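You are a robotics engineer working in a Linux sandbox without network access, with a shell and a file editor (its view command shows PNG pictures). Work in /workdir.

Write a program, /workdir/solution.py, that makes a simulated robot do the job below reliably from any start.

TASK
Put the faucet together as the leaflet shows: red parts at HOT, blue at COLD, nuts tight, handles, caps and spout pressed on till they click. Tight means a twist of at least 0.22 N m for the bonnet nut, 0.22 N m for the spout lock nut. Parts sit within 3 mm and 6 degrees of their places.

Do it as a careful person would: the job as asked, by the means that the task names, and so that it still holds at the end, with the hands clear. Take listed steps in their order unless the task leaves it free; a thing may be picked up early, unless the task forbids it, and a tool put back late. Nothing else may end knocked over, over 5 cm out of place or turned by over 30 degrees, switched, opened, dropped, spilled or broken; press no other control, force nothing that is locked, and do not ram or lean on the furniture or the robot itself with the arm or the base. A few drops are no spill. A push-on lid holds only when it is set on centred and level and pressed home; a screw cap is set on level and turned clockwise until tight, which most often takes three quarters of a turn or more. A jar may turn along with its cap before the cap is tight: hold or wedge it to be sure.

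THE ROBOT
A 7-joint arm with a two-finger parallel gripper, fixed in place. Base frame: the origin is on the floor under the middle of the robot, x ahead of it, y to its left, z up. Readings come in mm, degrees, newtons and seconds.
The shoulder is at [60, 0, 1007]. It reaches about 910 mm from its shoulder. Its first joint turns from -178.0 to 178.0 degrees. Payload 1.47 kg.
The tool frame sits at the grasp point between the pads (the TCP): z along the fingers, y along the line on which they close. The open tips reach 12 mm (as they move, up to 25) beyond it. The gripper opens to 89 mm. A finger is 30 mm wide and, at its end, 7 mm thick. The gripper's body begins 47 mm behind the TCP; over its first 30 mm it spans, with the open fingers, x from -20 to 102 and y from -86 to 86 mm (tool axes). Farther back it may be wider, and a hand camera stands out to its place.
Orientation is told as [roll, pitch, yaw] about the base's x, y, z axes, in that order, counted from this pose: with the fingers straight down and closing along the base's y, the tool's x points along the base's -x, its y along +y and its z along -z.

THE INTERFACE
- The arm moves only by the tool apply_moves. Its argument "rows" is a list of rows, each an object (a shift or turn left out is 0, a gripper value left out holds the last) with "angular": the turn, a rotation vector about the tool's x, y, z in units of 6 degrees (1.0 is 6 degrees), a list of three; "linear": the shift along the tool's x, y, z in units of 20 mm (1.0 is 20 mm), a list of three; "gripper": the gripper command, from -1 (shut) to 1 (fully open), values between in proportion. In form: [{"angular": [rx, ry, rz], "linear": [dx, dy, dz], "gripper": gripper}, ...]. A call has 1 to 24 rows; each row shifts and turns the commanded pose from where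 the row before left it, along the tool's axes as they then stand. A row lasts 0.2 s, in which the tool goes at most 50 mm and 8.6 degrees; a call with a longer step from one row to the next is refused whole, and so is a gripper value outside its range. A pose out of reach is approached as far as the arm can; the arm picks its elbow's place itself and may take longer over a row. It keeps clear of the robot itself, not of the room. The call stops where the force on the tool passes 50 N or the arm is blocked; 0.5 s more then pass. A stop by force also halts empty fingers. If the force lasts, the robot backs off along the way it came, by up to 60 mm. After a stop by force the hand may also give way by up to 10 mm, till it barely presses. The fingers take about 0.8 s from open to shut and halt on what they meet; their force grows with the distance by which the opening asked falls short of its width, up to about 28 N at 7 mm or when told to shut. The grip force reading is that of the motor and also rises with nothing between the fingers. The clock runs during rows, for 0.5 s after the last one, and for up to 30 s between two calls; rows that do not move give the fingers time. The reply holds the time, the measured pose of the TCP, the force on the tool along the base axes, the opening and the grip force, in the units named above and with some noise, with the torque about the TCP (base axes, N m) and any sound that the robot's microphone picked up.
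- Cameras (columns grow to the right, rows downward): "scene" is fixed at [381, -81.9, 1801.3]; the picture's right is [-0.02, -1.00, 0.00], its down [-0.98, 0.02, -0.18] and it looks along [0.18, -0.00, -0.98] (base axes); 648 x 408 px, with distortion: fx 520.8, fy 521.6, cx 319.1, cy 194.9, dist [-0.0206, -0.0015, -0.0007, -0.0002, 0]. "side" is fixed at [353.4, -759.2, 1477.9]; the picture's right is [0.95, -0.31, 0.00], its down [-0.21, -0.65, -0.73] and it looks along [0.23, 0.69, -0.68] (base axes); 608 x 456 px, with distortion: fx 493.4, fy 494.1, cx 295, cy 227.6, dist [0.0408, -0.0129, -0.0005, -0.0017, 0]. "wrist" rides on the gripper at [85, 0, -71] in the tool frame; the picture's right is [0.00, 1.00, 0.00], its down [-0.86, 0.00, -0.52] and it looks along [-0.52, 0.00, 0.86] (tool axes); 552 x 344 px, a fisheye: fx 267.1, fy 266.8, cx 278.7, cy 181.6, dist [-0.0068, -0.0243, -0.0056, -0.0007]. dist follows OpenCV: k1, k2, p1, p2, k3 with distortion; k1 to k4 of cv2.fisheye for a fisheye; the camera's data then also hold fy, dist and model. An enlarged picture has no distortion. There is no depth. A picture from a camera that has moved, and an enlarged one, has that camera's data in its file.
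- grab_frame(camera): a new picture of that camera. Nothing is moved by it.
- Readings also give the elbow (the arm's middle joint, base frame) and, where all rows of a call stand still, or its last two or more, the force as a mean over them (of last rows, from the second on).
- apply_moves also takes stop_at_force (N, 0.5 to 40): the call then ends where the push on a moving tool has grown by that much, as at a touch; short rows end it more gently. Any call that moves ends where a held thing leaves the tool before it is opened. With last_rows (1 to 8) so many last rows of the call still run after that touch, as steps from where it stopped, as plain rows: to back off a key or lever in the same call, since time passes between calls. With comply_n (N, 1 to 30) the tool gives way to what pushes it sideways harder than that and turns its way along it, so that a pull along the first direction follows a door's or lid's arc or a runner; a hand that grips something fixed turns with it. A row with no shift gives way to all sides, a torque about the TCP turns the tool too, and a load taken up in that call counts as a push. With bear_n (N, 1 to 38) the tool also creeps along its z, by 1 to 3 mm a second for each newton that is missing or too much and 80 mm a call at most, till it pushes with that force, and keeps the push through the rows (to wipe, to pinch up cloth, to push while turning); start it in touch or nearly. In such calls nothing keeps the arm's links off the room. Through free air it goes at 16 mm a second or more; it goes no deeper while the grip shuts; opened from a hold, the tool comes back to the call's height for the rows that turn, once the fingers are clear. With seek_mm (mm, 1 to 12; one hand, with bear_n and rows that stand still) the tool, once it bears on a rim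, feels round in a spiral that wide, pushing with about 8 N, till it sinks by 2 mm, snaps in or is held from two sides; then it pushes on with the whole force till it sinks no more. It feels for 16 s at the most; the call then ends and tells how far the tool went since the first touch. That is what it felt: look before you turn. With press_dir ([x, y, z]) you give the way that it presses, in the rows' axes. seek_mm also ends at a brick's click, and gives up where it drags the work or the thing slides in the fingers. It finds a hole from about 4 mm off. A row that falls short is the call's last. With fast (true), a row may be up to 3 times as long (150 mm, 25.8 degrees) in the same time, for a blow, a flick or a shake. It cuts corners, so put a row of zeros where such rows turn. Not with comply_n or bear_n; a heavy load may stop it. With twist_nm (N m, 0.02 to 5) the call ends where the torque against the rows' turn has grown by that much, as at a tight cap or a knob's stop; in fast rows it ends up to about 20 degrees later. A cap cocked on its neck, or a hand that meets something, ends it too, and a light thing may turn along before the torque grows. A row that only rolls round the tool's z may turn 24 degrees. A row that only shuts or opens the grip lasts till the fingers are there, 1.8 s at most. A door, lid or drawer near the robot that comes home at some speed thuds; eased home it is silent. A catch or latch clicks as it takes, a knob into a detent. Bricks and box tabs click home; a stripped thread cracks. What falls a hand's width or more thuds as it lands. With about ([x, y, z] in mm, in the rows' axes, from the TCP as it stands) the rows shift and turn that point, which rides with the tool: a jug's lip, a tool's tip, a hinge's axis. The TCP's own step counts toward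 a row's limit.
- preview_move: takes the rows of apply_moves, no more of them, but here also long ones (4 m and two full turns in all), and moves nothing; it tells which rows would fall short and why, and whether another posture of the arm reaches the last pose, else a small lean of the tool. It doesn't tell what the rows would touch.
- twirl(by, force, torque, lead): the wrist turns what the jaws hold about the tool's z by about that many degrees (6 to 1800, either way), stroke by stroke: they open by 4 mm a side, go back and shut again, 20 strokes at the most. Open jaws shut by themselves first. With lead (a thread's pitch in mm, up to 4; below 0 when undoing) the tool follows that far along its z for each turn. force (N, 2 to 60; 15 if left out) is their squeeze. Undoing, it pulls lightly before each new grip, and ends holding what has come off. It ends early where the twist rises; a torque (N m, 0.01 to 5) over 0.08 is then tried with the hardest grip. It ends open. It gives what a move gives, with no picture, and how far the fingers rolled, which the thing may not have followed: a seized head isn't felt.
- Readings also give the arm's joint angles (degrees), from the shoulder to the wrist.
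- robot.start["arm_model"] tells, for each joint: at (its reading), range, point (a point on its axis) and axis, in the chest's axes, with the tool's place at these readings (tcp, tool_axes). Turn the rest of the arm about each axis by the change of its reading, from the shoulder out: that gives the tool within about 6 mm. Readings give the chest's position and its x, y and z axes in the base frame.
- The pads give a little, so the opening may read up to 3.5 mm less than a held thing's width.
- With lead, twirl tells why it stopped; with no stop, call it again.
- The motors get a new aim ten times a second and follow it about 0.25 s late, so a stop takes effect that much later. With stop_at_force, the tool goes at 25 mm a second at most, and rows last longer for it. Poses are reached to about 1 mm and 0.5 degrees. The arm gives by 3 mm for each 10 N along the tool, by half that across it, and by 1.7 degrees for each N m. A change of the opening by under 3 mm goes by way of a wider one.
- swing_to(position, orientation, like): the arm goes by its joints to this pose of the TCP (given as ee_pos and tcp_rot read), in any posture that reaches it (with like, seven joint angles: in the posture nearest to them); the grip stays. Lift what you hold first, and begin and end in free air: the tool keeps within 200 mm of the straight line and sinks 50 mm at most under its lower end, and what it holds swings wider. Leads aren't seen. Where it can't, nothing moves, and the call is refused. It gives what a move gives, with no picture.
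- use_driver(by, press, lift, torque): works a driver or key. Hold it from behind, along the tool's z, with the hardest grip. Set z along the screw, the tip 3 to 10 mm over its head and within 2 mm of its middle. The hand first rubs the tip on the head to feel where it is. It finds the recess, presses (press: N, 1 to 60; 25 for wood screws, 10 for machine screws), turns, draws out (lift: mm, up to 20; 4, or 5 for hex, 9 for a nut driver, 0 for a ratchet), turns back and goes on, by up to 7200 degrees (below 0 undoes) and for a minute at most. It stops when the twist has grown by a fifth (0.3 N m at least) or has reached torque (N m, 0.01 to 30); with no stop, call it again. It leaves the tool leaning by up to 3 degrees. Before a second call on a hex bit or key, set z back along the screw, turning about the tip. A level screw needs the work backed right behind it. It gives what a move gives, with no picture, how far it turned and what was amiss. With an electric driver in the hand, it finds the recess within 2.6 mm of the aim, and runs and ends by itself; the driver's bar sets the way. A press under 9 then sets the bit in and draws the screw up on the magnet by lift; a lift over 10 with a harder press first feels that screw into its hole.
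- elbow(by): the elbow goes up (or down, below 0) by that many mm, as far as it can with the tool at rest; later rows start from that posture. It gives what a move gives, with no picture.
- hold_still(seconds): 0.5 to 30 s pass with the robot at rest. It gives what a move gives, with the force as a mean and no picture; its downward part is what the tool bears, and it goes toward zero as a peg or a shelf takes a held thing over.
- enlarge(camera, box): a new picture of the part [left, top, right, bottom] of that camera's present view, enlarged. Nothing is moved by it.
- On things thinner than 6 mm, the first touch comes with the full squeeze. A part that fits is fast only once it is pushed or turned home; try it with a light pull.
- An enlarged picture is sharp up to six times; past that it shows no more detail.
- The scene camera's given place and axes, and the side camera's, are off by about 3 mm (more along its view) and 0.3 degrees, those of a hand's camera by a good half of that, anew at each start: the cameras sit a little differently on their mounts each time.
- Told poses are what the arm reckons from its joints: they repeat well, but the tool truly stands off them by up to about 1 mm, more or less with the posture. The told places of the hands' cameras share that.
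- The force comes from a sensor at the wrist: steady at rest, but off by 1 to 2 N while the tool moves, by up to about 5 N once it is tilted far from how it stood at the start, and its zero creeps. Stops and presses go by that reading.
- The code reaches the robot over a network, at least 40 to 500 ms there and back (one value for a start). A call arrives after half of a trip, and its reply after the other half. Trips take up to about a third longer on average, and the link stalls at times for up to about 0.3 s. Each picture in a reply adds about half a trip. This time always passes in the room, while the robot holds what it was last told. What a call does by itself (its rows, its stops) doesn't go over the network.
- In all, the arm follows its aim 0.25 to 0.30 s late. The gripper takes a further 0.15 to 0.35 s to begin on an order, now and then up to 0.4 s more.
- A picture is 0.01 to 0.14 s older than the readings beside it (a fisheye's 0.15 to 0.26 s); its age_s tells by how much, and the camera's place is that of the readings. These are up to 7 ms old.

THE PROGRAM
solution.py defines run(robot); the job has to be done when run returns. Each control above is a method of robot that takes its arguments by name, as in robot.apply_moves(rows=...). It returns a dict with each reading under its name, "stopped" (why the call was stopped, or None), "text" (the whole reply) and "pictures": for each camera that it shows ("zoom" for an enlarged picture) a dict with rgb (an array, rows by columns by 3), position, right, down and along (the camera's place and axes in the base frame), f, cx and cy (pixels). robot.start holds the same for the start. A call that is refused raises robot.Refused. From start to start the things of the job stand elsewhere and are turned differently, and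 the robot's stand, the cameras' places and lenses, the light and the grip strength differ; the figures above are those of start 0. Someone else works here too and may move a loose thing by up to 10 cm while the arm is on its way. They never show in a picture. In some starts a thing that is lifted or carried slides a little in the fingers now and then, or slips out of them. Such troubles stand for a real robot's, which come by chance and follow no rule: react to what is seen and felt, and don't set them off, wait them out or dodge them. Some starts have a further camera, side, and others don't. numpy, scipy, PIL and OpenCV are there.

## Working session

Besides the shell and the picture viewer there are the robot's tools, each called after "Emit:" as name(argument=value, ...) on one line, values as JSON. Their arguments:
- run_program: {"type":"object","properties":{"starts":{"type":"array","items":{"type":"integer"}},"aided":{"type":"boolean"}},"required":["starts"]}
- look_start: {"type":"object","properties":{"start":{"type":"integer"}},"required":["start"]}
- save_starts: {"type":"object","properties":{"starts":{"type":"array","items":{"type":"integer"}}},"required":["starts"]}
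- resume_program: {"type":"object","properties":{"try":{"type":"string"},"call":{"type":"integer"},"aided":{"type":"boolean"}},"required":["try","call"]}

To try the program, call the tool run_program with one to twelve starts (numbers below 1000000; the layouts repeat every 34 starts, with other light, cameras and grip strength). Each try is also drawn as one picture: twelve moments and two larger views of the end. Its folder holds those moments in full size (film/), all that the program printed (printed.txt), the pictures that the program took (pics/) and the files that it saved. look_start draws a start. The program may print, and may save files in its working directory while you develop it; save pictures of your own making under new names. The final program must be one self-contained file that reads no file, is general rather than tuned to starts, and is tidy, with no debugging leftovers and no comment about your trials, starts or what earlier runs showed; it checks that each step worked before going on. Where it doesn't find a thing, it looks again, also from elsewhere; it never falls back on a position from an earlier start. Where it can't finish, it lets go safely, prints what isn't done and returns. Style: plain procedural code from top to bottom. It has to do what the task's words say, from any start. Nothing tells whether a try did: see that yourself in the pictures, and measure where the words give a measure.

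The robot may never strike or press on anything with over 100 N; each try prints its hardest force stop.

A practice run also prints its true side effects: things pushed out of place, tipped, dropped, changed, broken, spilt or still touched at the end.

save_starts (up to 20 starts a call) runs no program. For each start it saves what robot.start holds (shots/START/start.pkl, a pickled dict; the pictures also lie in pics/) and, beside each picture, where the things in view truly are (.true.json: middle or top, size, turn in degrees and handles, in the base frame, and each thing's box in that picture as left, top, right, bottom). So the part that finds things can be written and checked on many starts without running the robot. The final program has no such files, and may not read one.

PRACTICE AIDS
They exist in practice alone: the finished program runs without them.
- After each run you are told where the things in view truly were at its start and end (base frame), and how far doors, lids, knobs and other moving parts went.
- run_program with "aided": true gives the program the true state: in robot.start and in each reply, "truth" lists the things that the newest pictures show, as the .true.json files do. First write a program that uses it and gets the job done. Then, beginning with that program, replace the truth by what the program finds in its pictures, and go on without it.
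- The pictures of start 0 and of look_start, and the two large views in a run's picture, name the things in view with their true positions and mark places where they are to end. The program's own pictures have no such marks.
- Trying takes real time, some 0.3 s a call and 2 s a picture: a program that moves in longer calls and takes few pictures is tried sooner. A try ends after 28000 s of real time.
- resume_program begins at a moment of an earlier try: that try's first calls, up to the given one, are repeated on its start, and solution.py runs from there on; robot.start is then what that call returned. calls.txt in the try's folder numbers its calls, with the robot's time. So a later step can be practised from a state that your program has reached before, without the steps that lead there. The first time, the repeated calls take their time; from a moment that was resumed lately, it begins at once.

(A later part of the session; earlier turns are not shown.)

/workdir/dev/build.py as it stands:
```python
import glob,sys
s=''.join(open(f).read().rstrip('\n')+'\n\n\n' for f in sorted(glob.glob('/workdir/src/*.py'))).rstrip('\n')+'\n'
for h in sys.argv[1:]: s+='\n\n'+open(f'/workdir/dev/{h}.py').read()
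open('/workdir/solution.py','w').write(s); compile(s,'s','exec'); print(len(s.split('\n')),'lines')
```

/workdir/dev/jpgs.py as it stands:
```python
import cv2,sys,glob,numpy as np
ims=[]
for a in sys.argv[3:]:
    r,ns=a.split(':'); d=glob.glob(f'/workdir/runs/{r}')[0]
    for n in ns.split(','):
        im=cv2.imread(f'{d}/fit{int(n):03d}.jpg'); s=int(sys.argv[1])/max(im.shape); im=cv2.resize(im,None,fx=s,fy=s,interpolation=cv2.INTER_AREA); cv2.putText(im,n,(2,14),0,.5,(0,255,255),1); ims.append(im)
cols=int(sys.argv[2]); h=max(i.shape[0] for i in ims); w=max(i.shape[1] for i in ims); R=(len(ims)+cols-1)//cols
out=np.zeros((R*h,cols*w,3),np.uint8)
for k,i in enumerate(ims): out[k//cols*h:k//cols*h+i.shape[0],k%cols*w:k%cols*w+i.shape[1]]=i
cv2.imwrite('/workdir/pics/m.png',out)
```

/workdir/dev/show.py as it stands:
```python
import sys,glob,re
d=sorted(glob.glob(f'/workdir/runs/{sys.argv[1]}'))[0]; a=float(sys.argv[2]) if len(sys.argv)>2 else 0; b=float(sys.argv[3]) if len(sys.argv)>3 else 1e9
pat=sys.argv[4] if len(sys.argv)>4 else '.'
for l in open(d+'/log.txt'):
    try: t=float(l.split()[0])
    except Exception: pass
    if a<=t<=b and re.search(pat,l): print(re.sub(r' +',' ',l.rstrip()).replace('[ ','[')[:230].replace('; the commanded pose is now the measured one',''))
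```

```bash
cd /workdir; python3 dev/show.py 074_start147 0 99999 | grep -v "fitted \|settle\|measure_mate" | cut -c1-230 | head -50
```

```text
 954 fit 1 seen_on_mate rod at [38.7 1.7 769.3] d [-0.3 1.7 -0.7] rot [0.6 0.6 0. ] share 0.16 n 64
 959 fit 2 seen_on_mate rod at [38.3 -0.2 770.3] d [0.3 -0.2 0.3] rot [-0.1 -0.1 0. ] share 0.12 n 64
 962 fit 3 seen_on_mate rod at [34.2 3.9 760.1] d [-0.8 0.9 -1.9] rot [0.1 0.4 0. ] share 0.40 n 62
 975 finds [] missing [('rod', None)] real 719
 975 finds [('rod', [60, 250, 805], 0, 0.6)] missing [('rod', None)] real 720
 989 identify 4 rod mid [60.4 249.5 805. ] tilt 0 facing 0 under 744.0 score 0.60 -> None 13s
 989 finds [('rod', [-34, 76, 804], 88, 0.77), ('rod', [-37, -112, 804], 88, 0.52), ('rod', [-36, 109, 804], 88, 0.47), ('rod', [-34, -89, 804], 88, 0.47), ('rod', [-90, 51, 746], 88, 0.44), ('rod', [-37, 105, 804], 88, 0.42), ('r
 1010 identify 5 rod mid [-33.6 76.3 803.6] tilt 88 facing 0 under 798.0 score 0.77 -> rod mid [-72.8 46.4 778.5] tilt 54 facing 28 under 740.0 score 0.65 20s
 1010 survey [('spout', [55, -250, 748], 0.6), ('rod', [-116, 24, 742], 0.65)] missing []
 1010 == STEP rod in its hole real 753 calls 21
 1010 pick rod [-116.3 23.5 742.4] pose [-38.5 63.2 825.3 27.7 1. ] side 6 slack 8 rod mid [-72.8 46.4 778.5] tilt 54 facing 28 under 740.0 score 0.65 depth 11 hold (15, 116, 0) next None
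 1023 fit 6 look_closely rod at [-115.8 24. 742.4] d [-0.4 -0.5 0. ] rot [0. 0. -0.] share 0.86 n 84
 1028 picked open 14.4 grip 22.9 held [-89.3 -1. 80.8] j [24.6, 15.0, 13.2, 124.2, -4.1, 40.2, -32.6]
 1045 lower 4 gap -5.5 F [0.4 -0.2 4.8] xy [39.3 0.3]
 1048 fit 12 seen_on_mate rod at [35.8 -1.2 753.3] d [-1.2 -0.2 1.3] rot [-0.1 0.4 0. ] share 0.82 n 60
 1048 == STEP spout on the middle post real 779 calls 36
 1048 pick spout [55. -250. 748.] pose [38.5 -251.1 866.1 0. 24. ] side 0 slack 14
 1052 fit 13 look_closely spout at [54.9 -250.3 748. ] d [-0.1 -0.3 0. ] rot [0. 0. 0.1] share 0.95 n 76
 1058 picked open 20.8 grip 22.8 held [-32.7 -1.1 114.4] j [16.9, 34.6, -10.7, 92.8, 33.8, 37.8, -60.3]
 1071 ease left 1.4 push [0.1 -0.1 -2.7]
 1080 ~ ['stopped in row 7: the held thing left the tool'] F [-0.1 0.1 2.3] open 0.0 pose [-83. -8.7 922.9 0.2 24.1]
 1080 !! install Trouble the arm was stopped on its way | pose [-83. -8.7 922.9 0.2 24.1] open 0.0
 1090 fit 14 seen_on_mate spout at [-0.7 -0.4 835.9] d [-0.7 -0.4 -0.1] rot [0. 0. -0.5] share 0.37 n 142
 1096 fit 15 seen_on_mate spout at [0.1 0.2 835.8] d [0.1 0.2 -0.2] rot [0. 0. 0.1] share 0.25 n 142
 1099 fit 16 seen_on_mate spout at [-0.6 0.3 833.6] d [-0.6 0.3 -0.4] rot [0. 0. 0.8] share 0.53 n 132
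 1129 finds [('spout', [10, -250, 810], 0, 0.6)] missing [('spout', None)] real 837
 1146 identify 17 spout mid [10.2 -250. 809.6] tilt 0 facing 0 under 748.0 score 0.60 -> None 23s
 1146 finds [('spout', [-121, -4, 754], 92, 0.97), ('spout', [-128, -3, 754], 92, 0.96), ('spout', [-146, 10, 754], 92, 0.96), ('spout', [16, -95, 812], 92, 0.92), ('spout', [-7, 105, 812], 92, 0.9), ('spout', [37, 163, 754], 92, 
 1176 identify 18 spout mid [-120.9 -4. 754. ] tilt 92 facing 0 under 740.0 score 0.97 -> spout mid [-130.9 -26. 753.9] tilt 93 facing 128 under 740.0 score 0.73 28s
 1176 survey [('spout', [-58, -46, 758], 0.73)] missing []
 1176 == STEP spout on the middle post real 888 calls 82
 1176 pick spout [-57.7 -46.4 757.8] pose [-110.8 19. 773.6 -51.7 56. ] side -10 slack 12 spout mid [-130.9 -26. 753.9] tilt 93 facing 128 under 740.0 score 0.73 depth 5 hold (21, 73, 0) next None
 1198 fit 19 look_closely spout at [-58.8 -45.7 757.8] d [-0.1 -0.3 0. ] rot [0. 0. 0.1] share 0.84 n 116
 1204 picked open 21.2 grip 23.2 held [33.9 -1.1 78.4] j [104.5, 48.4, -37.2, 152.3, 59.0, -34.4, 29.9]
 1221 lower 4 gap 25.8 F [0.4 -0. 0.8] xy [0.3 1. ]
 1231 lower 4 gap 25.8 F [0.4 -0. 1. ] xy [-0.4 0.3]
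 1242 lower 4 gap 8.9 F [-0.3 -0.3 0. ] xy [-0.1 2.2]
 1245 lower 11 gap 7.5 F [-2.4 -0.4 0.2] xy [0.4 1.6]
 1246 lower 3 gap 7.5 F [-1.3 -0.6 -0.2] xy [0.2 1.6]
 1258 ease left -4.8 push [-0.8 -0.1 15.1]
 1259 lower 3 gap -1.2 F [1.9 -1.2 3.5] xy [-1.7 2.4]
 1268 swing from [-86.8, 52.1, 144.0, 151.3, 94.4, -57.3, -96.1]
 1274 swung True [24.8, -22.0, -0.1, 121.7, 0.1, 80.2, -6.7]
 1277 fit 38 seen_on_mate spout at [0.2 0.5 828.8] d [0.2 0.5 0.8] rot [0. 0. 0.6] share 0.50 n 142
 1283 fit 39 seen_on_mate spout at [-0.2 -0.2 827.5] d [-0.2 -0.2 -0.5] rot [0. 0. -1.2] share 0.71 n 134
 1283 pick spout [-0.2 -0.2 827.5] pose [-11.2 12.5 945.6 -37.2 24. ] side 0 slack 14
 1286 fit 40 look_closely spout at [-1. 1.5 827.5] d [0.2 -0.3 0. ] rot [0. 0. -0.5] share 0.84 n 104
 1291 picked open 20.8 grip 22.7 held [-33.8 3.5 114.6] j [39.2, -0.8, -4.0, 129.1, -22.2, 32.1, 44.6]
 1297 ease left 0.6 push [-0.3 0.1 -2.7]
 1303 lower 4 gap 6.8 F [0.4 -1.3 1.5] xy [-3.1 -1. ]
```

```bash
cd /workdir; python3 dev/build.py hooks; T=$(grep -a "STEP spout" runs/070_start170/log.txt | head -1 | awk '{print $1}'); python3 dev/show.py 070_start170 $T 99999 | cut -c1-190 | head -16; awk 'length>124{print FILENAME": "FNR": "length}' src/*.py
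```

```text
2122 lines
 1281 fit 88 seen_on_mate rod at [39.8 -1.3 752.6] d [-1.2 -3.3 0.6] rot [-1.8 0.6 0. ] share 0.83 n 60
 1281 == STEP spout on the middle post real 945 calls 345
 1281 pick spout [55.8 -249.9 748. ] pose [35. -251.4 868.9 0. 30. ] side 0 slack 14
 1284 fit 89 look_closely spout at [55.6 -249.6 748. ] d [-0.2 0.2 0. ] rot [0. 0. 0.3] share 0.91 n 78
 1291 picked open 20.8 grip 22.8 held [-42.8 -1.5 114.9] j [-33.8, 53.6, 4.3, 63.1, 19.3, 39.2, -44.8]
 1300 ease left -0.7 push [-0.5 -0.4 -2.6]
 1312 fit 90 fitted spout at [0.6 -0.2 872.7] d [0.2 0.6 -0. ] rot [0. -0.1 -0. ] share 0.57 n 51
 1312 fit 91 fitted spout at [10.2 0.4 874.3] d [0.5 0.1 0.2] rot [0. 0.4 -0. ] share 0.62 n 61
 1312 fit 92 fitted spout at [-1.9 -14.3 872.1] d [-0.6 0.3 -0.6] rot [-0.1 -0.8 -0. ] share 0.59 n 54
 1312 fit 93 fitted spout at [10.2 0.2 879.9] d [0.5 0.3 -0. ] rot [-0. 0.2 -0. ] share 0.69 n 59
 1312 fit 94 fitted spout at [-2.5 -16.2 864. ] d [0.1 -0.7 0.1] rot [0.1 0.2 0. ] share 0.74 n 42
 1318 settle miss [-0.1 -0.2 0.6 -0.2 -0.3] pose [-23.9 -4.1 988.9 0.3 32.9]
 1323 lower 4 gap -9.0 F [0.4 -0.6 -2.4] xy [-1.3 -0.5]
 1324 lower 11 gap -14.4 F [0.4 -0.6 -3.2] xy [-1.5 0.4]
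 1325 lower 3 gap -13.8 F [0.4 -0.6 -3.3] xy [-1.4 0.2]
 1330 fit 95 fitted spout at [1.8 1.2 873.2] d [0.8 -1.3 0.3] rot [0.1 0.4 -0. ] share 0.43 n 42
```

```bash
cd /workdir; python3 dev/show.py 070_start170 1330 99999 | cut -c1-170 | head -40; python3 dev/jpgs.py 400 4 070_start170:90,93,94,95
```

```text
 1330 fit 95 fitted spout at [1.8 1.2 873.2] d [0.8 -1.3 0.3] rot [0.1 0.4 -0. ] share 0.43 n 42
 1330 fit 96 fitted spout at [13.7 1.3 875.5] d [-0.6 -0.1 -0.2] rot [0.3 -0.6 0. ] share 0.62 n 55
 1330 fit 97 fitted spout at [13.8 1.4 874. ] d [-0.5 -0.3 0.1] rot [0.2 0. -0. ] share 0.69 n 54
 1330 fit 98 fitted spout at [12.8 1.6 873.9] d [0.5 -0.3 0.2] rot [0.2 0.2 -0. ] share 0.53 n 55
 1330 fit 99 fitted spout at [13. 0.2 875.8] d [-1.2 -0.7 -0.2] rot [0.2 -0.4 0. ] share 0.61 n 54
 1338 settle miss [0.8 -0.4 0. 0.1 -0.1] pose [-24.2 -3.5 990.8 0.3 27.2]
 1342 lower 4 gap -12.3 F [0.1 -0.8 -2.6] xy [-2.6 0. ]
 1344 lower 11 gap -14.1 F [0.8 -0.6 -2.8] xy [-1.8 0.4]
 1344 lower 3 gap -14.1 F [0.6 -0.8 -3.2] xy [-1.7 0.4]
 1350 fit 100 fitted spout at [1.6 0.2 872.5] d [1. 0.9 0.3] rot [-0.2 0.7 0. ] share 0.47 n 55
 1350 fit 101 fitted spout at [5.4 1.2 863.9] d [-0.5 -0.8 -0.2] rot [0.2 -0.4 -0. ] share 0.59 n 54
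 1350 fit 102 fitted spout at [5.3 1.3 865.2] d [-0.7 -0.7 -0.1] rot [0.2 -0.3 0. ] share 0.56 n 54
 1350 fit 103 fitted spout at [3.8 -0.4 869.6] d [-0.2 -0.7 -0.1] rot [0.2 -0.3 0. ] share 0.50 n 54
 1350 fit 104 fitted spout at [4.8 0.1 869.8] d [-1.2 -1.4 -0.3] rot [0.3 -0.9 0. ] share 0.56 n 54
 1350 !! install Trouble the spout has shifted in the fingers | pose [-22.3 -3.4 1003.7 0.4 27.2] open 21.1
 1365 set down spout mid [-145.2 0.4 797. ] tilt 0 facing -13 under 735.4 score 0.60 pose [-124.5 -8.3 933.3 -20. 26.4] j [-14.8, 2.0, 1.1, 131.5, 12.7, 19.4, -2.6]
 1379 finds [] missing [('spout', None)] real 1040
 1379 finds [('spout', [-127, 16, 754], 92, 0.97), ('spout', [-159, 57, 754], 92, 0.93), ('spout', [-108, -44, 754], 92, 0.88), ('spout', [-145, 0, 797], 0, 0.6), ('spout
 1395 identify 105 spout mid [-126.5 16.4 754. ] tilt 92 facing 0 under 740.0 score 0.97 -> spout mid [-148.7 4.1 753.4] tilt 93 facing 90 under 740.0 score 0.71 39s
 1395 survey [('spout', [-104, -58, 757], 0.71)] missing []
 1395 == STEP spout on the middle post real 1080 calls 396
 1395 pick spout [-104.2 -57.6 756.9] pose [-105.3 23.3 775.9 -90.3 36. ] side -10 slack 12 spout mid [-148.7 4.1 753.4] tilt 93 facing 90 under 740.0 score 0.71 depth 5 
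 1418 fit 106 look_closely spout at [-103.7 -56.8 756.9] d [0.5 -0.2 0. ] rot [0. 0. 0.1] share 0.82 n 107
 1426 picked open 21.1 grip 23.2 held [53.7 -1.5 62.5] j [20.5, 36.8, -21.5, 106.9, -33.9, 45.8, 119.1]
 1442 set down spout mid [-164.3 -59.2 754.3] tilt 92 facing -110 under 741.1 score 0.71 pose [-225.1 -98.8 830. 70.1 35.8] j [-50.7, 53.6, 11.6, 72.6, -155.1, -71.0, 55.
 1447 swing from [-64.5, -10.3, 26.3, 123.3, -126.0, -17.9, 123.1]
 1451 swung True [-25.9, 1.9, 12.3, 97.9, -0.6, 80.2, -3.2]
 1465 identify 107 spout mid [-164.3 -59.2 754.3] tilt 92 facing -110 under 741.1 score 0.71 -> spout mid [-163.6 -56.9 753.6] tilt 93 facing -113 under 740.0 score 0.70 
 1465 pick spout [-181.4 17.1 757.6] pose [-212.9 -62.9 773. 67.4 61. ] side -10 slack 12 spout mid [-163.6 -56.9 753.6] tilt 93 facing -113 under 740.0 score 0.70 depth 
 1485 fit 108 look_closely spout at [-181. 17. 757.6] d [0.3 -0. 0. ] rot [-0. 0. -0.4] share 0.73 n 117
 1492 picked open 21.1 grip 22.4 held [27.9 -1.5 83.2] j [-67.8, 42.4, 25.6, 110.6, 42.9, 65.4, -142.0]
 1505 fit 109 fitted spout at [0.6 -0.1 872.7] d [-0.2 -1. -0. ] rot [1.2 0. 0.6] share 0.51 n 68
 1505 fit 110 fitted spout at [-7.1 0.2 869.9] d [1.4 0.6 -1.2] rot [-0.5 1.5 0.4] share 0.72 n 68
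 1505 fit 111 fitted spout at [-7.2 0.3 869.8] d [-0.1 0.7 0.3] rot [-0.3 -0.5 1. ] share 0.79 n 67
 1505 fit 112 fitted spout at [-7.8 -1.5 870.8] d [1.7 0.3 -0.5] rot [-0.2 1. 0.2] share 0.75 n 67
 1505 fit 113 fitted spout at [-5.1 1.8 868.2] d [0.9 -0.2 -0.9] rot [0.2 1. 0.5] share 0.61 n 71
 1505 fit 114 measure_mate post at [0.2 -0.8 798. ] d [0.2 -0.8 0. ] rot [0. 0. 0.] share 0.92 n 24
 1512 settle miss [0.1 0.2 -0.5 -0.1 0. ] pose [-6. -18.8 947. -122.4 -33.8]
 1513 lower 4 gap 26.6 F [0.3 -0.5 -3.1] xy [1.1 0.2]
 1516 fit 115 fitted spout at [0.6 0.9 872.5] d [-0.9 0. -0.1] rot [0.1 -0.7 0.3] share 0.76 n 67
```

View /workdir/pics/m.png

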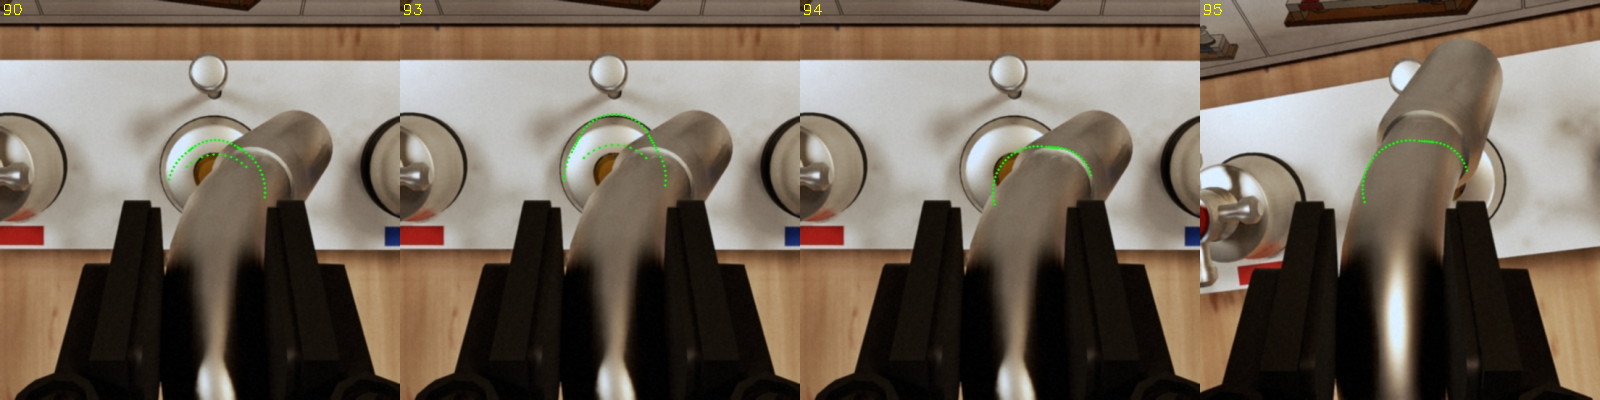

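Emit:
run_program(starts=[172,173,174,175,176,177,178,179,180,181,182,183])

```text
start 172: the program ran to its end; ended at 1048 s after 373 calls; force stops 0; side effects: none; picture: runs/075_start172/film.png
truly, at the start (base frame, mm): base ring middle [226.0, 495.0, 744.0], turned 91.0 degrees; base ring middle [319.0, 243.0, 744.0], turned 67.0 degrees; base ring middle [493.0, 52.0, 744.0], turned -44.0 degrees; red cartridge middle [263.0, 367.0, 771.0], turned 78.0 degrees; tall trim bell middle [143.0, 436.0, 757.0], turned -132.0 degrees; blue cartridge middle [317.0, 662.0, 771.0], turned -129.0 degrees; tall trim bell middle [467.0, 132.0, 757.0], turned -32.0 degrees; low spout collar middle [441.0, 295.0, 751.0], turned -40.0 degrees; lift rod middle [350.0, 605.0, 805.0], turned -45.0 degrees; bonnet nut middle [277.0, 305.0, 751.0], turned -35.0 degrees; cross handle middle [311.0, 426.0, 753.0], turned 105.0 degrees; red index cap middle [375.0, 372.0, 747.0], turned -117.0 degrees; bonnet nut middle [389.0, 164.0, 751.0], turned 134.0 degrees; cross handle middle [580.0, 117.0, 753.0], turned -145.0 degrees; blue index cap middle [536.0, 209.0, 747.0], turned 159.0 degrees; spout lock nut middle [338.0, 334.0, 746.0], turned 72.0 degrees
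truly, at the end (base frame, mm): base ring middle [413.0, 458.0, 802.0], turned 71.0 degrees; base ring middle [484.0, 385.0, 802.0], turned 65.0 degrees; base ring middle [556.0, 314.0, 802.0], turned -18.0 degrees; red cartridge middle [412.0, 458.0, 829.0], turned 69.0 degrees; tall trim bell middle [413.0, 458.0, 823.0], turned -158.0 degrees; blue cartridge middle [556.0, 314.0, 829.0], turned -166.0 degrees; tall trim bell middle [556.0, 315.0, 823.0], turned -16.0 degrees; low spout collar middle [485.0, 385.0, 817.0], turned -36.0 degrees; lift rod middle [511.0, 413.0, 813.0], turned -67.0 degrees; bonnet nut middle [412.0, 457.0, 823.0], turned -58.0 degrees; cross handle middle [412.0, 457.0, 859.0], turned 135.0 degrees; red index cap middle [412.0, 457.0, 874.0], turned -115.0 degrees; bonnet nut middle [556.0, 314.0, 823.0], turned 118.0 degrees; cross handle middle [556.0, 314.0, 859.0], turned -135.0 degrees; blue index cap middle [556.0, 314.0, 874.0], turned 168.0 degrees; spout lock nut middle [484.0, 385.0, 812.0], turned 50.0 degrees
The faucet is put together.

start 173: the program ran to its end; ended at 1224 s after 464 calls; force stops 0; side effects: none; picture: runs/075_start173/film.png
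truly, at the start (base frame, mm): base ring middle [253.0, 283.0, 744.0], turned -88.0 degrees; base ring middle [461.0, 116.0, 744.0], turned -45.0 degrees; base ring middle [741.0, -34.0, 744.0], turned -113.0 degrees; red cartridge middle [384.0, 160.0, 771.0], turned 119.0 degrees; tall trim bell middle [376.0, 276.0, 757.0], turned 140.0 degrees; blue cartridge middle [534.0, 572.0, 771.0], turned -165.0 degrees; tall trim bell middle [568.0, -2.0, 757.0], turned 32.0 degrees; low spout collar middle [532.0, 167.0, 751.0], turned -21.0 degrees; lift rod middle [456.0, 499.0, 805.0], turned -45.0 degrees; bonnet nut middle [420.0, 215.0, 751.0], turned 76.0 degrees; cross handle middle [301.0, 379.0, 753.0], turned 15.0 degrees; red index cap middle [396.0, 344.0, 747.0], turned -177.0 degrees; bonnet nut middle [514.0, 71.0, 751.0], turned -59.0 degrees; cross handle middle [661.0, 70.0, 753.0], turned -44.0 degrees; blue index cap middle [586.0, 97.0, 747.0], turned 48.0 degrees; spout lock nut middle [463.0, 267.0, 746.0], turned -32.0 degrees
truly, at the end (base frame, mm): base ring middle [590.0, 280.0, 802.0], turned -115.0 degrees; base ring middle [518.0, 352.0, 802.0], turned -24.0 degrees; base ring middle [662.0, 208.0, 802.0], turned -91.0 degrees; red cartridge middle [519.0, 351.0, 829.0], turned 130.0 degrees; tall trim bell middle [519.0, 352.0, 823.0], turned 142.0 degrees; blue cartridge middle [662.0, 207.0, 829.0], turned 160.0 degrees; tall trim bell middle [662.0, 208.0, 823.0], turned 51.0 degrees; low spout collar middle [591.0, 279.0, 817.0], turned -13.0 degrees; lift rod middle [617.0, 305.0, 813.0], turned -68.0 degrees; bonnet nut middle [519.0, 351.0, 823.0], turned 61.0 degrees; cross handle middle [519.0, 351.0, 859.0], turned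 -45.0 degrees; red index cap middle [519.0, 351.0, 874.0], turned 175.0 degrees; bonnet nut middle [662.0, 208.0, 823.0], turned -76.0 degrees; cross handle middle [662.0, 208.0, 859.0], turned -45.0 degrees; blue index cap middle [662.0, 208.0, 874.0], turned 57.0 degrees; spout lock nut middle [590.0, 279.0, 812.0], turned -49.0 degrees
bonnet nut at COLD: the bonnet nut is not in the fingers
bell at HOT: the arm was stopped on its way
The faucet is put together.

start 174: the program ran to its end; ended at 1133 s after 425 calls; force stops 0; side effects: none; picture: runs/075_start174/film.png
truly, at the start (base frame, mm): base ring middle [233.0, 319.0, 744.0], turned -168.0 degrees; base ring middle [436.0, 240.0, 744.0], turned 45.0 degrees; base ring middle [579.0, -8.0, 744.0], turned -89.0 degrees; red cartridge middle [388.0, 482.0, 771.0], turned 110.0 degrees; tall trim bell middle [179.0, 426.0, 757.0], turned 29.0 degrees; blue cartridge middle [293.0, 557.0, 771.0], turned 145.0 degrees; tall trim bell middle [509.0, 79.0, 757.0], turned -42.0 degrees; low spout collar middle [665.0, 233.0, 751.0], turned -16.0 degrees; lift rod middle [385.0, 569.0, 805.0], turned -45.0 degrees; bonnet nut middle [285.0, 255.0, 751.0], turned -146.0 degrees; cross handle middle [279.0, 392.0, 753.0], turned -37.0 degrees; red index cap middle [365.0, 306.0, 747.0], turned -50.0 degrees; bonnet nut middle [389.0, 169.0, 751.0], turned 46.0 degrees; cross handle middle [628.0, 72.0, 753.0], turned 155.0 degrees; blue index cap middle [498.0, 206.0, 747.0], turned 105.0 degrees; spout lock nut middle [351.0, 222.0, 746.0], turned -121.0 degrees
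truly, at the end (base frame, mm): base ring middle [447.0, 421.0, 802.0], turned 180.0 degrees; base ring middle [519.0, 350.0, 802.0], turned 57.0 degrees; base ring middle [592.0, 279.0, 802.0], turned -60.0 degrees; red cartridge middle [448.0, 422.0, 829.0], turned 102.0 degrees; tall trim bell middle [448.0, 422.0, 823.0], turned 3.0 degrees; blue cartridge middle [591.0, 278.0, 829.0], turned 105.0 degrees; tall trim bell middle [591.0, 278.0, 823.0], turned -25.0 degrees; low spout collar middle [520.0, 350.0, 817.0], turned 0.0 degrees; lift rod middle [547.0, 378.0, 813.0], turned -68.0 degrees; bonnet nut middle [448.0, 422.0, 823.0], turned -171.0 degrees; cross handle middle [448.0, 422.0, 859.0], turned -45.0 degrees; red index cap middle [448.0, 422.0, 874.0], turned -47.0 degrees; bonnet nut middle [592.0, 278.0, 823.0], turned 23.0 degrees; cross handle middle [592.0, 278.0, 859.0], turned 135.0 degrees; blue index cap middle [592.0, 278.0, 874.0], turned 108.0 degrees; spout lock nut middle [520.0, 350.0, 812.0], turned -136.0 degrees
ring at HOT: something is in the way of the ring
The faucet is put together.

start 175: the program ran to its end; ended at 1222 s after 435 calls; force stops 0; side effects: none; picture: runs/075_start175/film.png
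truly, at the start (base frame, mm): base ring middle [342.0, 509.0, 744.0], turned -179.0 degrees; base ring middle [442.0, 315.0, 744.0], turned 32.0 degrees; base ring middle [677.0, 80.0, 744.0], turned -40.0 degrees; red cartridge middle [521.0, 557.0, 771.0], turned -154.0 degrees; tall trim bell middle [300.0, 422.0, 757.0], turned -48.0 degrees; blue cartridge middle [339.0, 375.0, 771.0], turned 42.0 degrees; tall trim bell middle [709.0, 169.0, 757.0], turned 149.0 degrees; low spout collar middle [603.0, 263.0, 751.0], turned -9.0 degrees; lift rod middle [491.0, 605.0, 805.0], turned -45.0 degrees; bonnet nut middle [346.0, 317.0, 751.0], turned 143.0 degrees; cross handle middle [456.0, 461.0, 753.0], turned 161.0 degrees; red index cap middle [527.0, 394.0, 747.0], turned -30.0 degrees; bonnet nut middle [534.0, 162.0, 751.0], turned 133.0 degrees; cross handle middle [605.0, 126.0, 753.0], turned 18.0 degrees; blue index cap middle [480.0, 267.0, 747.0], turned 142.0 degrees; spout lock nut middle [544.0, 318.0, 746.0], turned 80.0 degrees
truly, at the end (base frame, mm): base ring middle [625.0, 385.0, 802.0], turned 149.0 degrees; base ring middle [554.0, 457.0, 802.0], turned 36.0 degrees; base ring middle [698.0, 314.0, 802.0], turned 84.0 degrees; red cartridge middle [553.0, 457.0, 829.0], turned -161.0 degrees; tall trim bell middle [553.0, 457.0, 823.0], turned -65.0 degrees; blue cartridge middle [697.0, 314.0, 829.0], turned 121.0 degrees; tall trim bell middle [697.0, 314.0, 823.0], turned 161.0 degrees; low spout collar middle [626.0, 386.0, 817.0], turned -1.0 degrees; lift rod middle [652.0, 414.0, 813.0], turned -64.0 degrees; bonnet nut middle [554.0, 457.0, 823.0], turned 118.0 degrees; cross handle middle [554.0, 457.0, 859.0], turned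 136.0 degrees; red index cap middle [554.0, 457.0, 874.0], turned -28.0 degrees; bonnet nut middle [698.0, 314.0, 823.0], turned 15.0 degrees; cross handle middle [698.0, 314.0, 859.0], turned 135.0 degrees; blue index cap middle [698.0, 314.0, 874.0], turned 135.0 degrees; spout lock nut middle [626.0, 385.0, 812.0], turned 68.0 degrees
handle at COLD: the handle has shifted in the fingers
The faucet is put together.

start 176: the program ran to its end; ended at 1256 s after 559 calls; force stops 0; side effects: none; picture: runs/075_start176/film.png
truly, at the start (base frame, mm): base ring middle [363.0, 199.0, 744.0], turned -41.0 degrees; base ring middle [489.0, 95.0, 744.0], turned -54.0 degrees; base ring middle [655.0, -122.0, 744.0], turned 45.0 degrees; red cartridge middle [377.0, 282.0, 771.0], turned 131.0 degrees; tall trim bell middle [311.0, 313.0, 757.0], turned 160.0 degrees; blue cartridge middle [487.0, 148.0, 771.0], turned -155.0 degrees; tall trim bell middle [529.0, 202.0, 757.0], turned -116.0 degrees; low spout collar middle [631.0, 67.0, 751.0], turned -37.0 degrees; lift rod middle [491.0, 463.0, 805.0], turned -45.0 degrees; bonnet nut middle [437.0, 169.0, 751.0], turned 112.0 degrees; cross handle middle [444.0, 338.0, 753.0], turned 42.0 degrees; red index cap middle [461.0, 249.0, 747.0], turned -57.0 degrees; bonnet nut middle [527.0, 25.0, 751.0], turned -157.0 degrees; cross handle middle [685.0, -10.0, 753.0], turned -49.0 degrees; blue index cap middle [661.0, 123.0, 747.0], turned -52.0 degrees; spout lock nut middle [586.0, 147.0, 746.0], turned 155.0 degrees
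truly, at the end (base frame, mm): base ring middle [554.0, 315.0, 802.0], turned -42.0 degrees; base ring middle [626.0, 244.0, 802.0], turned -44.0 degrees; base ring middle [697.0, 172.0, 802.0], turned 65.0 degrees; red cartridge middle [553.0, 315.0, 829.0], turned 121.0 degrees; tall trim bell middle [698.0, 172.0, 823.0], turned 120.0 degrees; blue cartridge middle [698.0, 172.0, 829.0], turned -159.0 degrees; tall trim bell middle [554.0, 316.0, 823.0], turned -100.0 degrees; low spout collar middle [626.0, 244.0, 817.0], turned -20.0 degrees; lift rod middle [653.0, 271.0, 813.0], turned -67.0 degrees; bonnet nut middle [554.0, 316.0, 823.0], turned 105.0 degrees; cross handle middle [554.0, 316.0, 859.0], turned 47.0 degrees; red index cap middle [554.0, 316.0, 874.0], turned -56.0 degrees; bonnet nut middle [698.0, 172.0, 823.0], turned -167.0 degrees; cross handle middle [697.0, 172.0, 859.0], turned -47.0 degrees; blue index cap middle [698.0, 172.0, 874.0], turned -49.0 degrees; spout lock nut middle [626.0, 244.0, 812.0], turned 150.0 degrees
ring at COLD: the ring is not in the fingers
bell at HOT: the arm was stopped on its way
bell at COLD: the arm was stopped on its way
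blue cap at COLD: something is in the way of the cap
The faucet is put together.

start 177: the program ran to its end; ended at 970 s after 364 calls; force stops 0; side effects: none; picture: runs/075_start177/film.png
truly, at the start (base frame, mm): base ring middle [354.0, 514.0, 744.0], turned -126.0 degrees; base ring middle [460.0, 127.0, 744.0], turned 133.0 degrees; base ring middle [650.0, -76.0, 744.0], turned -158.0 degrees; red cartridge middle [406.0, 208.0, 771.0], turned 53.0 degrees; tall trim bell middle [254.0, 354.0, 757.0], turned -127.0 degrees; blue cartridge middle [296.0, 294.0, 771.0], turned -65.0 degrees; tall trim bell middle [710.0, 134.0, 757.0], turned -36.0 degrees; low spout collar middle [529.0, 186.0, 751.0], turned -46.0 degrees; lift rod middle [456.0, 499.0, 805.0], turned -45.0 degrees; bonnet nut middle [360.0, 244.0, 751.0], turned 130.0 degrees; cross handle middle [437.0, 377.0, 753.0], turned 141.0 degrees; red index cap middle [368.0, 326.0, 747.0], turned -15.0 degrees; bonnet nut middle [513.0, 83.0, 751.0], turned 44.0 degrees; cross handle middle [615.0, 23.0, 753.0], turned 99.0 degrees; blue index cap middle [573.0, 77.0, 747.0], turned -150.0 degrees; spout lock nut middle [468.0, 220.0, 746.0], turned -48.0 degrees
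truly, at the end (base frame, mm): base ring middle [518.0, 351.0, 802.0], turned -148.0 degrees; base ring middle [590.0, 280.0, 802.0], turned 143.0 degrees; base ring middle [661.0, 208.0, 802.0], turned -133.0 degrees; red cartridge middle [519.0, 352.0, 829.0], turned 59.0 degrees; tall trim bell middle [518.0, 352.0, 823.0], turned -151.0 degrees; blue cartridge middle [662.0, 208.0, 829.0], turned -97.0 degrees; tall trim bell middle [663.0, 208.0, 823.0], turned -29.0 degrees; low spout collar middle [589.0, 279.0, 817.0], turned -39.0 degrees; lift rod middle [617.0, 306.0, 813.0], turned -68.0 degrees; bonnet nut middle [519.0, 351.0, 823.0], turned 106.0 degrees; cross handle middle [519.0, 351.0, 859.0], turned 135.0 degrees; red index cap middle [519.0, 351.0, 874.0], turned -24.0 degrees; bonnet nut middle [662.0, 208.0, 823.0], turned 31.0 degrees; cross handle middle [662.0, 208.0, 859.0], turned 135.0 degrees; blue index cap middle [662.0, 208.0, 874.0], turned -140.0 degrees; spout lock nut middle [590.0, 279.0, 812.0], turned -57.0 degrees
The faucet is put together.

start 178: the program ran to its end; ended at 1041 s after 390 calls; force stops 0; side effects: none; picture: runs/075_start178/film.png
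truly, at the start (base frame, mm): base ring middle [508.0, 211.0, 744.0], turned 44.0 degrees; base ring middle [351.0, 426.0, 744.0], turned -117.0 degrees; base ring middle [686.0, -60.0, 744.0], turned 167.0 degrees; red cartridge middle [291.0, 367.0, 771.0], turned -104.0 degrees; tall trim bell middle [575.0, 637.0, 757.0], turned 112.0 degrees; blue cartridge middle [329.0, 309.0, 771.0], turned -19.0 degrees; tall trim bell middle [745.0, 35.0, 757.0], turned 2.0 degrees; low spout collar middle [628.0, 37.0, 751.0], turned 127.0 degrees; lift rod middle [491.0, 534.0, 805.0], turned -45.0 degrees; bonnet nut middle [401.0, 295.0, 751.0], turned -22.0 degrees; cross handle middle [436.0, 381.0, 753.0], turned 164.0 degrees; red index cap middle [470.0, 280.0, 747.0], turned -159.0 degrees; bonnet nut middle [554.0, 163.0, 751.0], turned -35.0 degrees; cross handle middle [678.0, 127.0, 753.0], turned 73.0 degrees; blue index cap middle [623.0, 179.0, 747.0], turned -77.0 degrees; spout lock nut middle [502.0, 326.0, 746.0], turned 76.0 degrees
truly, at the end (base frame, mm): base ring middle [555.0, 387.0, 802.0], turned 57.0 degrees; base ring middle [626.0, 315.0, 802.0], turned -144.0 degrees; base ring middle [697.0, 243.0, 802.0], turned -167.0 degrees; red cartridge middle [553.0, 386.0, 829.0], turned -124.0 degrees; tall trim bell middle [555.0, 386.0, 823.0], turned 99.0 degrees; blue cartridge middle [697.0, 243.0, 829.0], turned -48.0 degrees; tall trim bell middle [697.0, 243.0, 823.0], turned 20.0 degrees; low spout collar middle [625.0, 314.0, 817.0], turned 153.0 degrees; lift rod middle [652.0, 342.0, 813.0], turned -66.0 degrees; bonnet nut middle [554.0, 387.0, 823.0], turned -45.0 degrees; cross handle middle [554.0, 387.0, 859.0], turned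 135.0 degrees; red index cap middle [554.0, 387.0, 874.0], turned -156.0 degrees; bonnet nut middle [698.0, 243.0, 823.0], turned -49.0 degrees; cross handle middle [698.0, 243.0, 859.0], turned 44.0 degrees; blue index cap middle [698.0, 243.0, 874.0], turned -74.0 degrees; spout lock nut middle [626.0, 315.0, 812.0], turned 57.0 degrees
The faucet is put together.

start 179: the program ran to its end; ended at 1441 s after 546 calls; force stops 0; side effects: none; picture: runs/075_start179/film.png
truly, at the start (base frame, mm): base ring middle [484.0, 377.0, 744.0], turned -70.0 degrees; base ring middle [515.0, 202.0, 744.0], turned 71.0 degrees; base ring middle [743.0, 66.0, 744.0], turned -148.0 degrees; red cartridge middle [453.0, 572.0, 771.0], turned -102.0 degrees; tall trim bell middle [317.0, 406.0, 757.0], turned 120.0 degrees; blue cartridge middle [570.0, 337.0, 771.0], turned 126.0 degrees; tall trim bell middle [651.0, 95.0, 757.0], turned 169.0 degrees; low spout collar middle [632.0, 246.0, 751.0], turned 26.0 degrees; lift rod middle [527.0, 569.0, 805.0], turned -45.0 degrees; bonnet nut middle [386.0, 320.0, 751.0], turned 142.0 degrees; cross handle middle [421.0, 429.0, 753.0], turned -137.0 degrees; red index cap middle [427.0, 347.0, 747.0], turned -47.0 degrees; bonnet nut middle [580.0, 128.0, 751.0], turned -149.0 degrees; cross handle middle [714.0, 156.0, 753.0], turned -62.0 degrees; blue index cap middle [683.0, 212.0, 747.0], turned 23.0 degrees; spout lock nut middle [541.0, 288.0, 746.0], turned -109.0 degrees
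truly, at the end (base frame, mm): base ring middle [589.0, 422.0, 802.0], turned -74.0 degrees; base ring middle [661.0, 349.0, 802.0], turned 77.0 degrees; base ring middle [733.0, 278.0, 802.0], turned -131.0 degrees; red cartridge middle [589.0, 422.0, 829.0], turned -119.0 degrees; tall trim bell middle [590.0, 423.0, 823.0], turned 102.0 degrees; blue cartridge middle [733.0, 278.0, 829.0], turned -132.0 degrees; tall trim bell middle [733.0, 279.0, 823.0], turned -43.0 degrees; low spout collar middle [661.0, 351.0, 817.0], turned 33.0 degrees; lift rod middle [687.0, 377.0, 813.0], turned -65.0 degrees; bonnet nut middle [589.0, 422.0, 823.0], turned 116.0 degrees; cross handle middle [589.0, 422.0, 859.0], turned -135.0 degrees; red index cap middle [589.0, 422.0, 874.0], turned -52.0 degrees; bonnet nut middle [733.0, 278.0, 823.0], turned 64.0 degrees; cross handle middle [733.0, 278.0, 859.0], turned -137.0 degrees; blue index cap middle [733.0, 278.0, 874.0], turned 26.0 degrees; spout lock nut middle [661.0, 350.0, 812.0], turned -120.0 degrees
blue cartridge at COLD: no free way for the hand
The faucet is put together.

start 180: the program ran to its end; ended at 970 s after 366 calls; force stops 0; side effects: none; picture: runs/075_start180/film.png
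truly, at the start (base frame, mm): base ring middle [322.0, 264.0, 744.0], turned -45.0 degrees; base ring middle [459.0, 120.0, 744.0], turned -45.0 degrees; base ring middle [711.0, 13.0, 744.0], turned 32.0 degrees; red cartridge middle [264.0, 293.0, 771.0], turned 178.0 degrees; tall trim bell middle [238.0, 350.0, 757.0], turned 35.0 degrees; blue cartridge middle [418.0, 534.0, 771.0], turned -55.0 degrees; tall trim bell middle [611.0, -3.0, 757.0], turned -26.0 degrees; low spout collar middle [532.0, 167.0, 751.0], turned -120.0 degrees; lift rod middle [456.0, 499.0, 805.0], turned -45.0 degrees; bonnet nut middle [370.0, 195.0, 751.0], turned -106.0 degrees; cross handle middle [387.0, 319.0, 753.0], turned 43.0 degrees; red index cap middle [441.0, 245.0, 747.0], turned -9.0 degrees; bonnet nut middle [512.0, 59.0, 751.0], turned 177.0 degrees; cross handle middle [653.0, 76.0, 753.0], turned -60.0 degrees; blue index cap middle [612.0, 130.0, 747.0], turned 65.0 degrees; spout lock nut middle [476.0, 205.0, 746.0], turned -43.0 degrees
truly, at the end (base frame, mm): base ring middle [519.0, 351.0, 802.0], turned -52.0 degrees; base ring middle [590.0, 279.0, 802.0], turned -34.0 degrees; base ring middle [662.0, 208.0, 802.0], turned 49.0 degrees; red cartridge middle [518.0, 351.0, 829.0], turned 160.0 degrees; tall trim bell middle [518.0, 352.0, 823.0], turned 9.0 degrees; blue cartridge middle [662.0, 208.0, 829.0], turned -94.0 degrees; tall trim bell middle [662.0, 207.0, 823.0], turned -7.0 degrees; low spout collar middle [590.0, 280.0, 817.0], turned -111.0 degrees; lift rod middle [617.0, 307.0, 813.0], turned -67.0 degrees; bonnet nut middle [519.0, 351.0, 823.0], turned -120.0 degrees; cross handle middle [519.0, 351.0, 859.0], turned 44.0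 degrees; red index cap middle [519.0, 351.0, 874.0], turned -6.0 degrees; bonnet nut middle [662.0, 207.0, 823.0], turned 174.0 degrees; cross handle middle [662.0, 207.0, 859.0], turned -45.0 degrees; blue index cap middle [662.0, 207.0, 874.0], turned 69.0 degrees; spout lock nut middle [590.0, 279.0, 812.0], turned -55.0 degrees
The faucet is put together.

start 181: the program ran to its end; ended at 2538 s after 1166 calls; force stops 0; side effects: none; picture: runs/075_start181/film.png
truly, at the start (base frame, mm): base ring middle [240.0, 261.0, 744.0], turned -39.0 degrees; base ring middle [358.0, 125.0, 744.0], turned -97.0 degrees; base ring middle [634.0, 23.0, 744.0], turned 133.0 degrees; red cartridge middle [332.0, 301.0, 771.0], turned -173.0 degrees; tall trim bell middle [178.0, 319.0, 757.0], turned -151.0 degrees; blue cartridge middle [249.0, 445.0, 771.0], turned 164.0 degrees; tall trim bell middle [486.0, 5.0, 757.0], turned -40.0 degrees; low spout collar middle [472.0, 178.0, 751.0], turned -52.0 degrees; lift rod middle [385.0, 499.0, 805.0], turned -45.0 degrees; bonnet nut middle [342.0, 221.0, 751.0], turned -61.0 degrees; cross handle middle [282.0, 360.0, 753.0], turned -119.0 degrees; red index cap middle [364.0, 329.0, 747.0], turned -10.0 degrees; bonnet nut middle [441.0, 83.0, 751.0], turned 95.0 degrees; cross handle middle [564.0, 70.0, 753.0], turned -48.0 degrees; blue index cap middle [520.0, 122.0, 747.0], turned -95.0 degrees; spout lock nut middle [406.0, 269.0, 746.0], turned -54.0 degrees
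truly, at the end (base frame, mm): base ring middle [448.0, 351.0, 802.0], turned -56.0 degrees; base ring middle [520.0, 279.0, 802.0], turned -89.0 degrees; base ring middle [592.0, 207.0, 802.0], turned 152.0 degrees; red cartridge middle [448.0, 351.0, 829.0], turned -179.0 degrees; tall trim bell middle [449.0, 351.0, 823.0], turned -179.0 degrees; blue cartridge middle [591.0, 207.0, 829.0], turned 118.0 degrees; tall trim bell middle [591.0, 208.0, 823.0], turned -21.0 degrees; low spout collar middle [519.0, 279.0, 817.0], turned -45.0 degrees; lift rod middle [566.0, 315.0, 797.0], turned -67.0 degrees; bonnet nut middle [448.0, 351.0, 823.0], turned -83.0 degrees; cross handle middle [448.0, 351.0, 859.0], turned -135.0 degrees; red index cap middle [448.0, 351.0, 874.0], turned -17.0 degrees; bonnet nut middle [592.0, 208.0, 823.0], turned 86.0 degrees; cross handle middle [592.0, 208.0, 859.0], turned -46.0 degrees; blue index cap middle [592.0, 208.0, 874.0], turned -87.0 degrees; spout lock nut middle [520.0, 279.0, 812.0], turned -71.0 degrees
ring at HOT: the arm was stopped on its way
ring on the middle post: the ring is not in the fingers
rod in its hole: the rod is not seen in its place
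rod in its hole: the rod was not found
rod in its hole: the rod was not found
rod in its hole: the rod was not found
rod in its hole: the rod was not found
rod in its hole: the rod was not found
Not done: rod in its hole; spout on the middle post

start 182: the program ran to its end; ended at 1290 s after 519 calls; force stops 0; side effects: none; picture: runs/075_start182/film.png
truly, at the start (base frame, mm): base ring middle [391.0, 452.0, 744.0], turned 123.0 degrees; base ring middle [495.0, 197.0, 744.0], turned -134.0 degrees; base ring middle [722.0, 46.0, 744.0], turned -147.0 degrees; red cartridge middle [410.0, 576.0, 771.0], turned 89.0 degrees; tall trim bell middle [318.0, 399.0, 757.0], turned -67.0 degrees; blue cartridge middle [430.0, 404.0, 771.0], turned 51.0 degrees; tall trim bell middle [606.0, 184.0, 757.0], turned 144.0 degrees; low spout collar middle [578.0, 273.0, 751.0], turned -56.0 degrees; lift rod middle [491.0, 605.0, 805.0], turned -45.0 degrees; bonnet nut middle [417.0, 328.0, 751.0], turned 169.0 degrees; cross handle middle [490.0, 508.0, 753.0], turned 20.0 degrees; red index cap middle [476.0, 378.0, 747.0], turned 145.0 degrees; bonnet nut middle [555.0, 132.0, 751.0], turned -93.0 degrees; cross handle middle [680.0, 122.0, 753.0], turned -24.0 degrees; blue index cap middle [629.0, 241.0, 747.0], turned -60.0 degrees; spout lock nut middle [525.0, 326.0, 746.0], turned 70.0 degrees
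truly, at the end (base frame, mm): base ring middle [554.0, 458.0, 802.0], turned 111.0 degrees; base ring middle [625.0, 386.0, 802.0], turned -126.0 degrees; base ring middle [698.0, 314.0, 802.0], turned -124.0 degrees; red cartridge middle [554.0, 457.0, 829.0], turned 73.0 degrees; tall trim bell middle [554.0, 457.0, 823.0], turned -82.0 degrees; blue cartridge middle [697.0, 314.0, 829.0], turned -75.0 degrees; tall trim bell middle [698.0, 313.0, 823.0], turned 46.0 degrees; low spout collar middle [626.0, 385.0, 817.0], turned -49.0 degrees; lift rod middle [652.0, 412.0, 813.0], turned -65.0 degrees; bonnet nut middle [554.0, 457.0, 823.0], turned 150.0 degrees; cross handle middle [554.0, 457.0, 859.0], turned 45.0 degrees; red index cap middle [554.0, 457.0, 874.0], turned 147.0 degrees; bonnet nut middle [698.0, 314.0, 823.0], turned -130.0 degrees; cross handle middle [698.0, 314.0, 859.0], turned -45.0 degrees; blue index cap middle [698.0, 314.0, 874.0], turned -56.0 degrees; spout lock nut middle [626.0, 385.0, 812.0], turned 57.0 degrees
bonnet nut at COLD: the arm was stopped on its way
spout on the middle post: the arm was stopped on its way
The faucet is put together.

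start 183: the program ran to its end; ended at 1141 s after 409 calls; force stops 0; side effects: none; picture: runs/075_start183/film.png
truly, at the start (base frame, mm): base ring middle [294.0, 242.0, 744.0], turned -59.0 degrees; base ring middle [442.0, 181.0, 744.0], turned 21.0 degrees; base ring middle [576.0, -16.0, 744.0], turned 178.0 degrees; red cartridge middle [396.0, 280.0, 771.0], turned 57.0 degrees; tall trim bell middle [405.0, 433.0, 757.0], turned -54.0 degrees; blue cartridge middle [326.0, 372.0, 771.0], turned 111.0 degrees; tall trim bell middle [517.0, 45.0, 757.0], turned 54.0 degrees; low spout collar middle [509.0, 227.0, 751.0], turned -42.0 degrees; lift rod middle [421.0, 534.0, 805.0], turned -45.0 degrees; bonnet nut middle [372.0, 217.0, 751.0], turned 30.0 degrees; cross handle middle [264.0, 410.0, 753.0], turned -58.0 degrees; red index cap middle [426.0, 338.0, 747.0], turned -148.0 degrees; bonnet nut middle [475.0, 110.0, 751.0], turned -44.0 degrees; cross handle middle [573.0, 107.0, 753.0], turned -53.0 degrees; blue index cap middle [523.0, 141.0, 747.0], turned -111.0 degrees; spout lock nut middle [454.0, 267.0, 746.0], turned -45.0 degrees
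truly, at the end (base frame, mm): base ring middle [555.0, 314.0, 802.0], turned -73.0 degrees; base ring middle [483.0, 387.0, 802.0], turned 37.0 degrees; base ring middle [627.0, 242.0, 802.0], turned -157.0 degrees; red cartridge middle [483.0, 387.0, 829.0], turned 59.0 degrees; tall trim bell middle [484.0, 387.0, 823.0], turned -63.0 degrees; blue cartridge middle [627.0, 243.0, 829.0], turned 79.0 degrees; tall trim bell middle [628.0, 243.0, 823.0], turned 77.0 degrees; low spout collar middle [555.0, 314.0, 817.0], turned -42.0 degrees; lift rod middle [582.0, 341.0, 813.0], turned -67.0 degrees; bonnet nut middle [483.0, 387.0, 823.0], turned 24.0 degrees; cross handle middle [483.0, 387.0, 859.0], turned -45.0 degrees; red index cap middle [483.0, 387.0, 874.0], turned -151.0 degrees; bonnet nut middle [627.0, 243.0, 823.0], turned -57.0 degrees; cross handle middle [627.0, 243.0, 859.0], turned -45.0 degrees; blue index cap middle [627.0, 243.0, 874.0], turned -106.0 degrees; spout lock nut middle [555.0, 315.0, 812.0], turned -62.0 degrees
collar on the middle post: the arm was stopped on its way
The faucet is put together.
```

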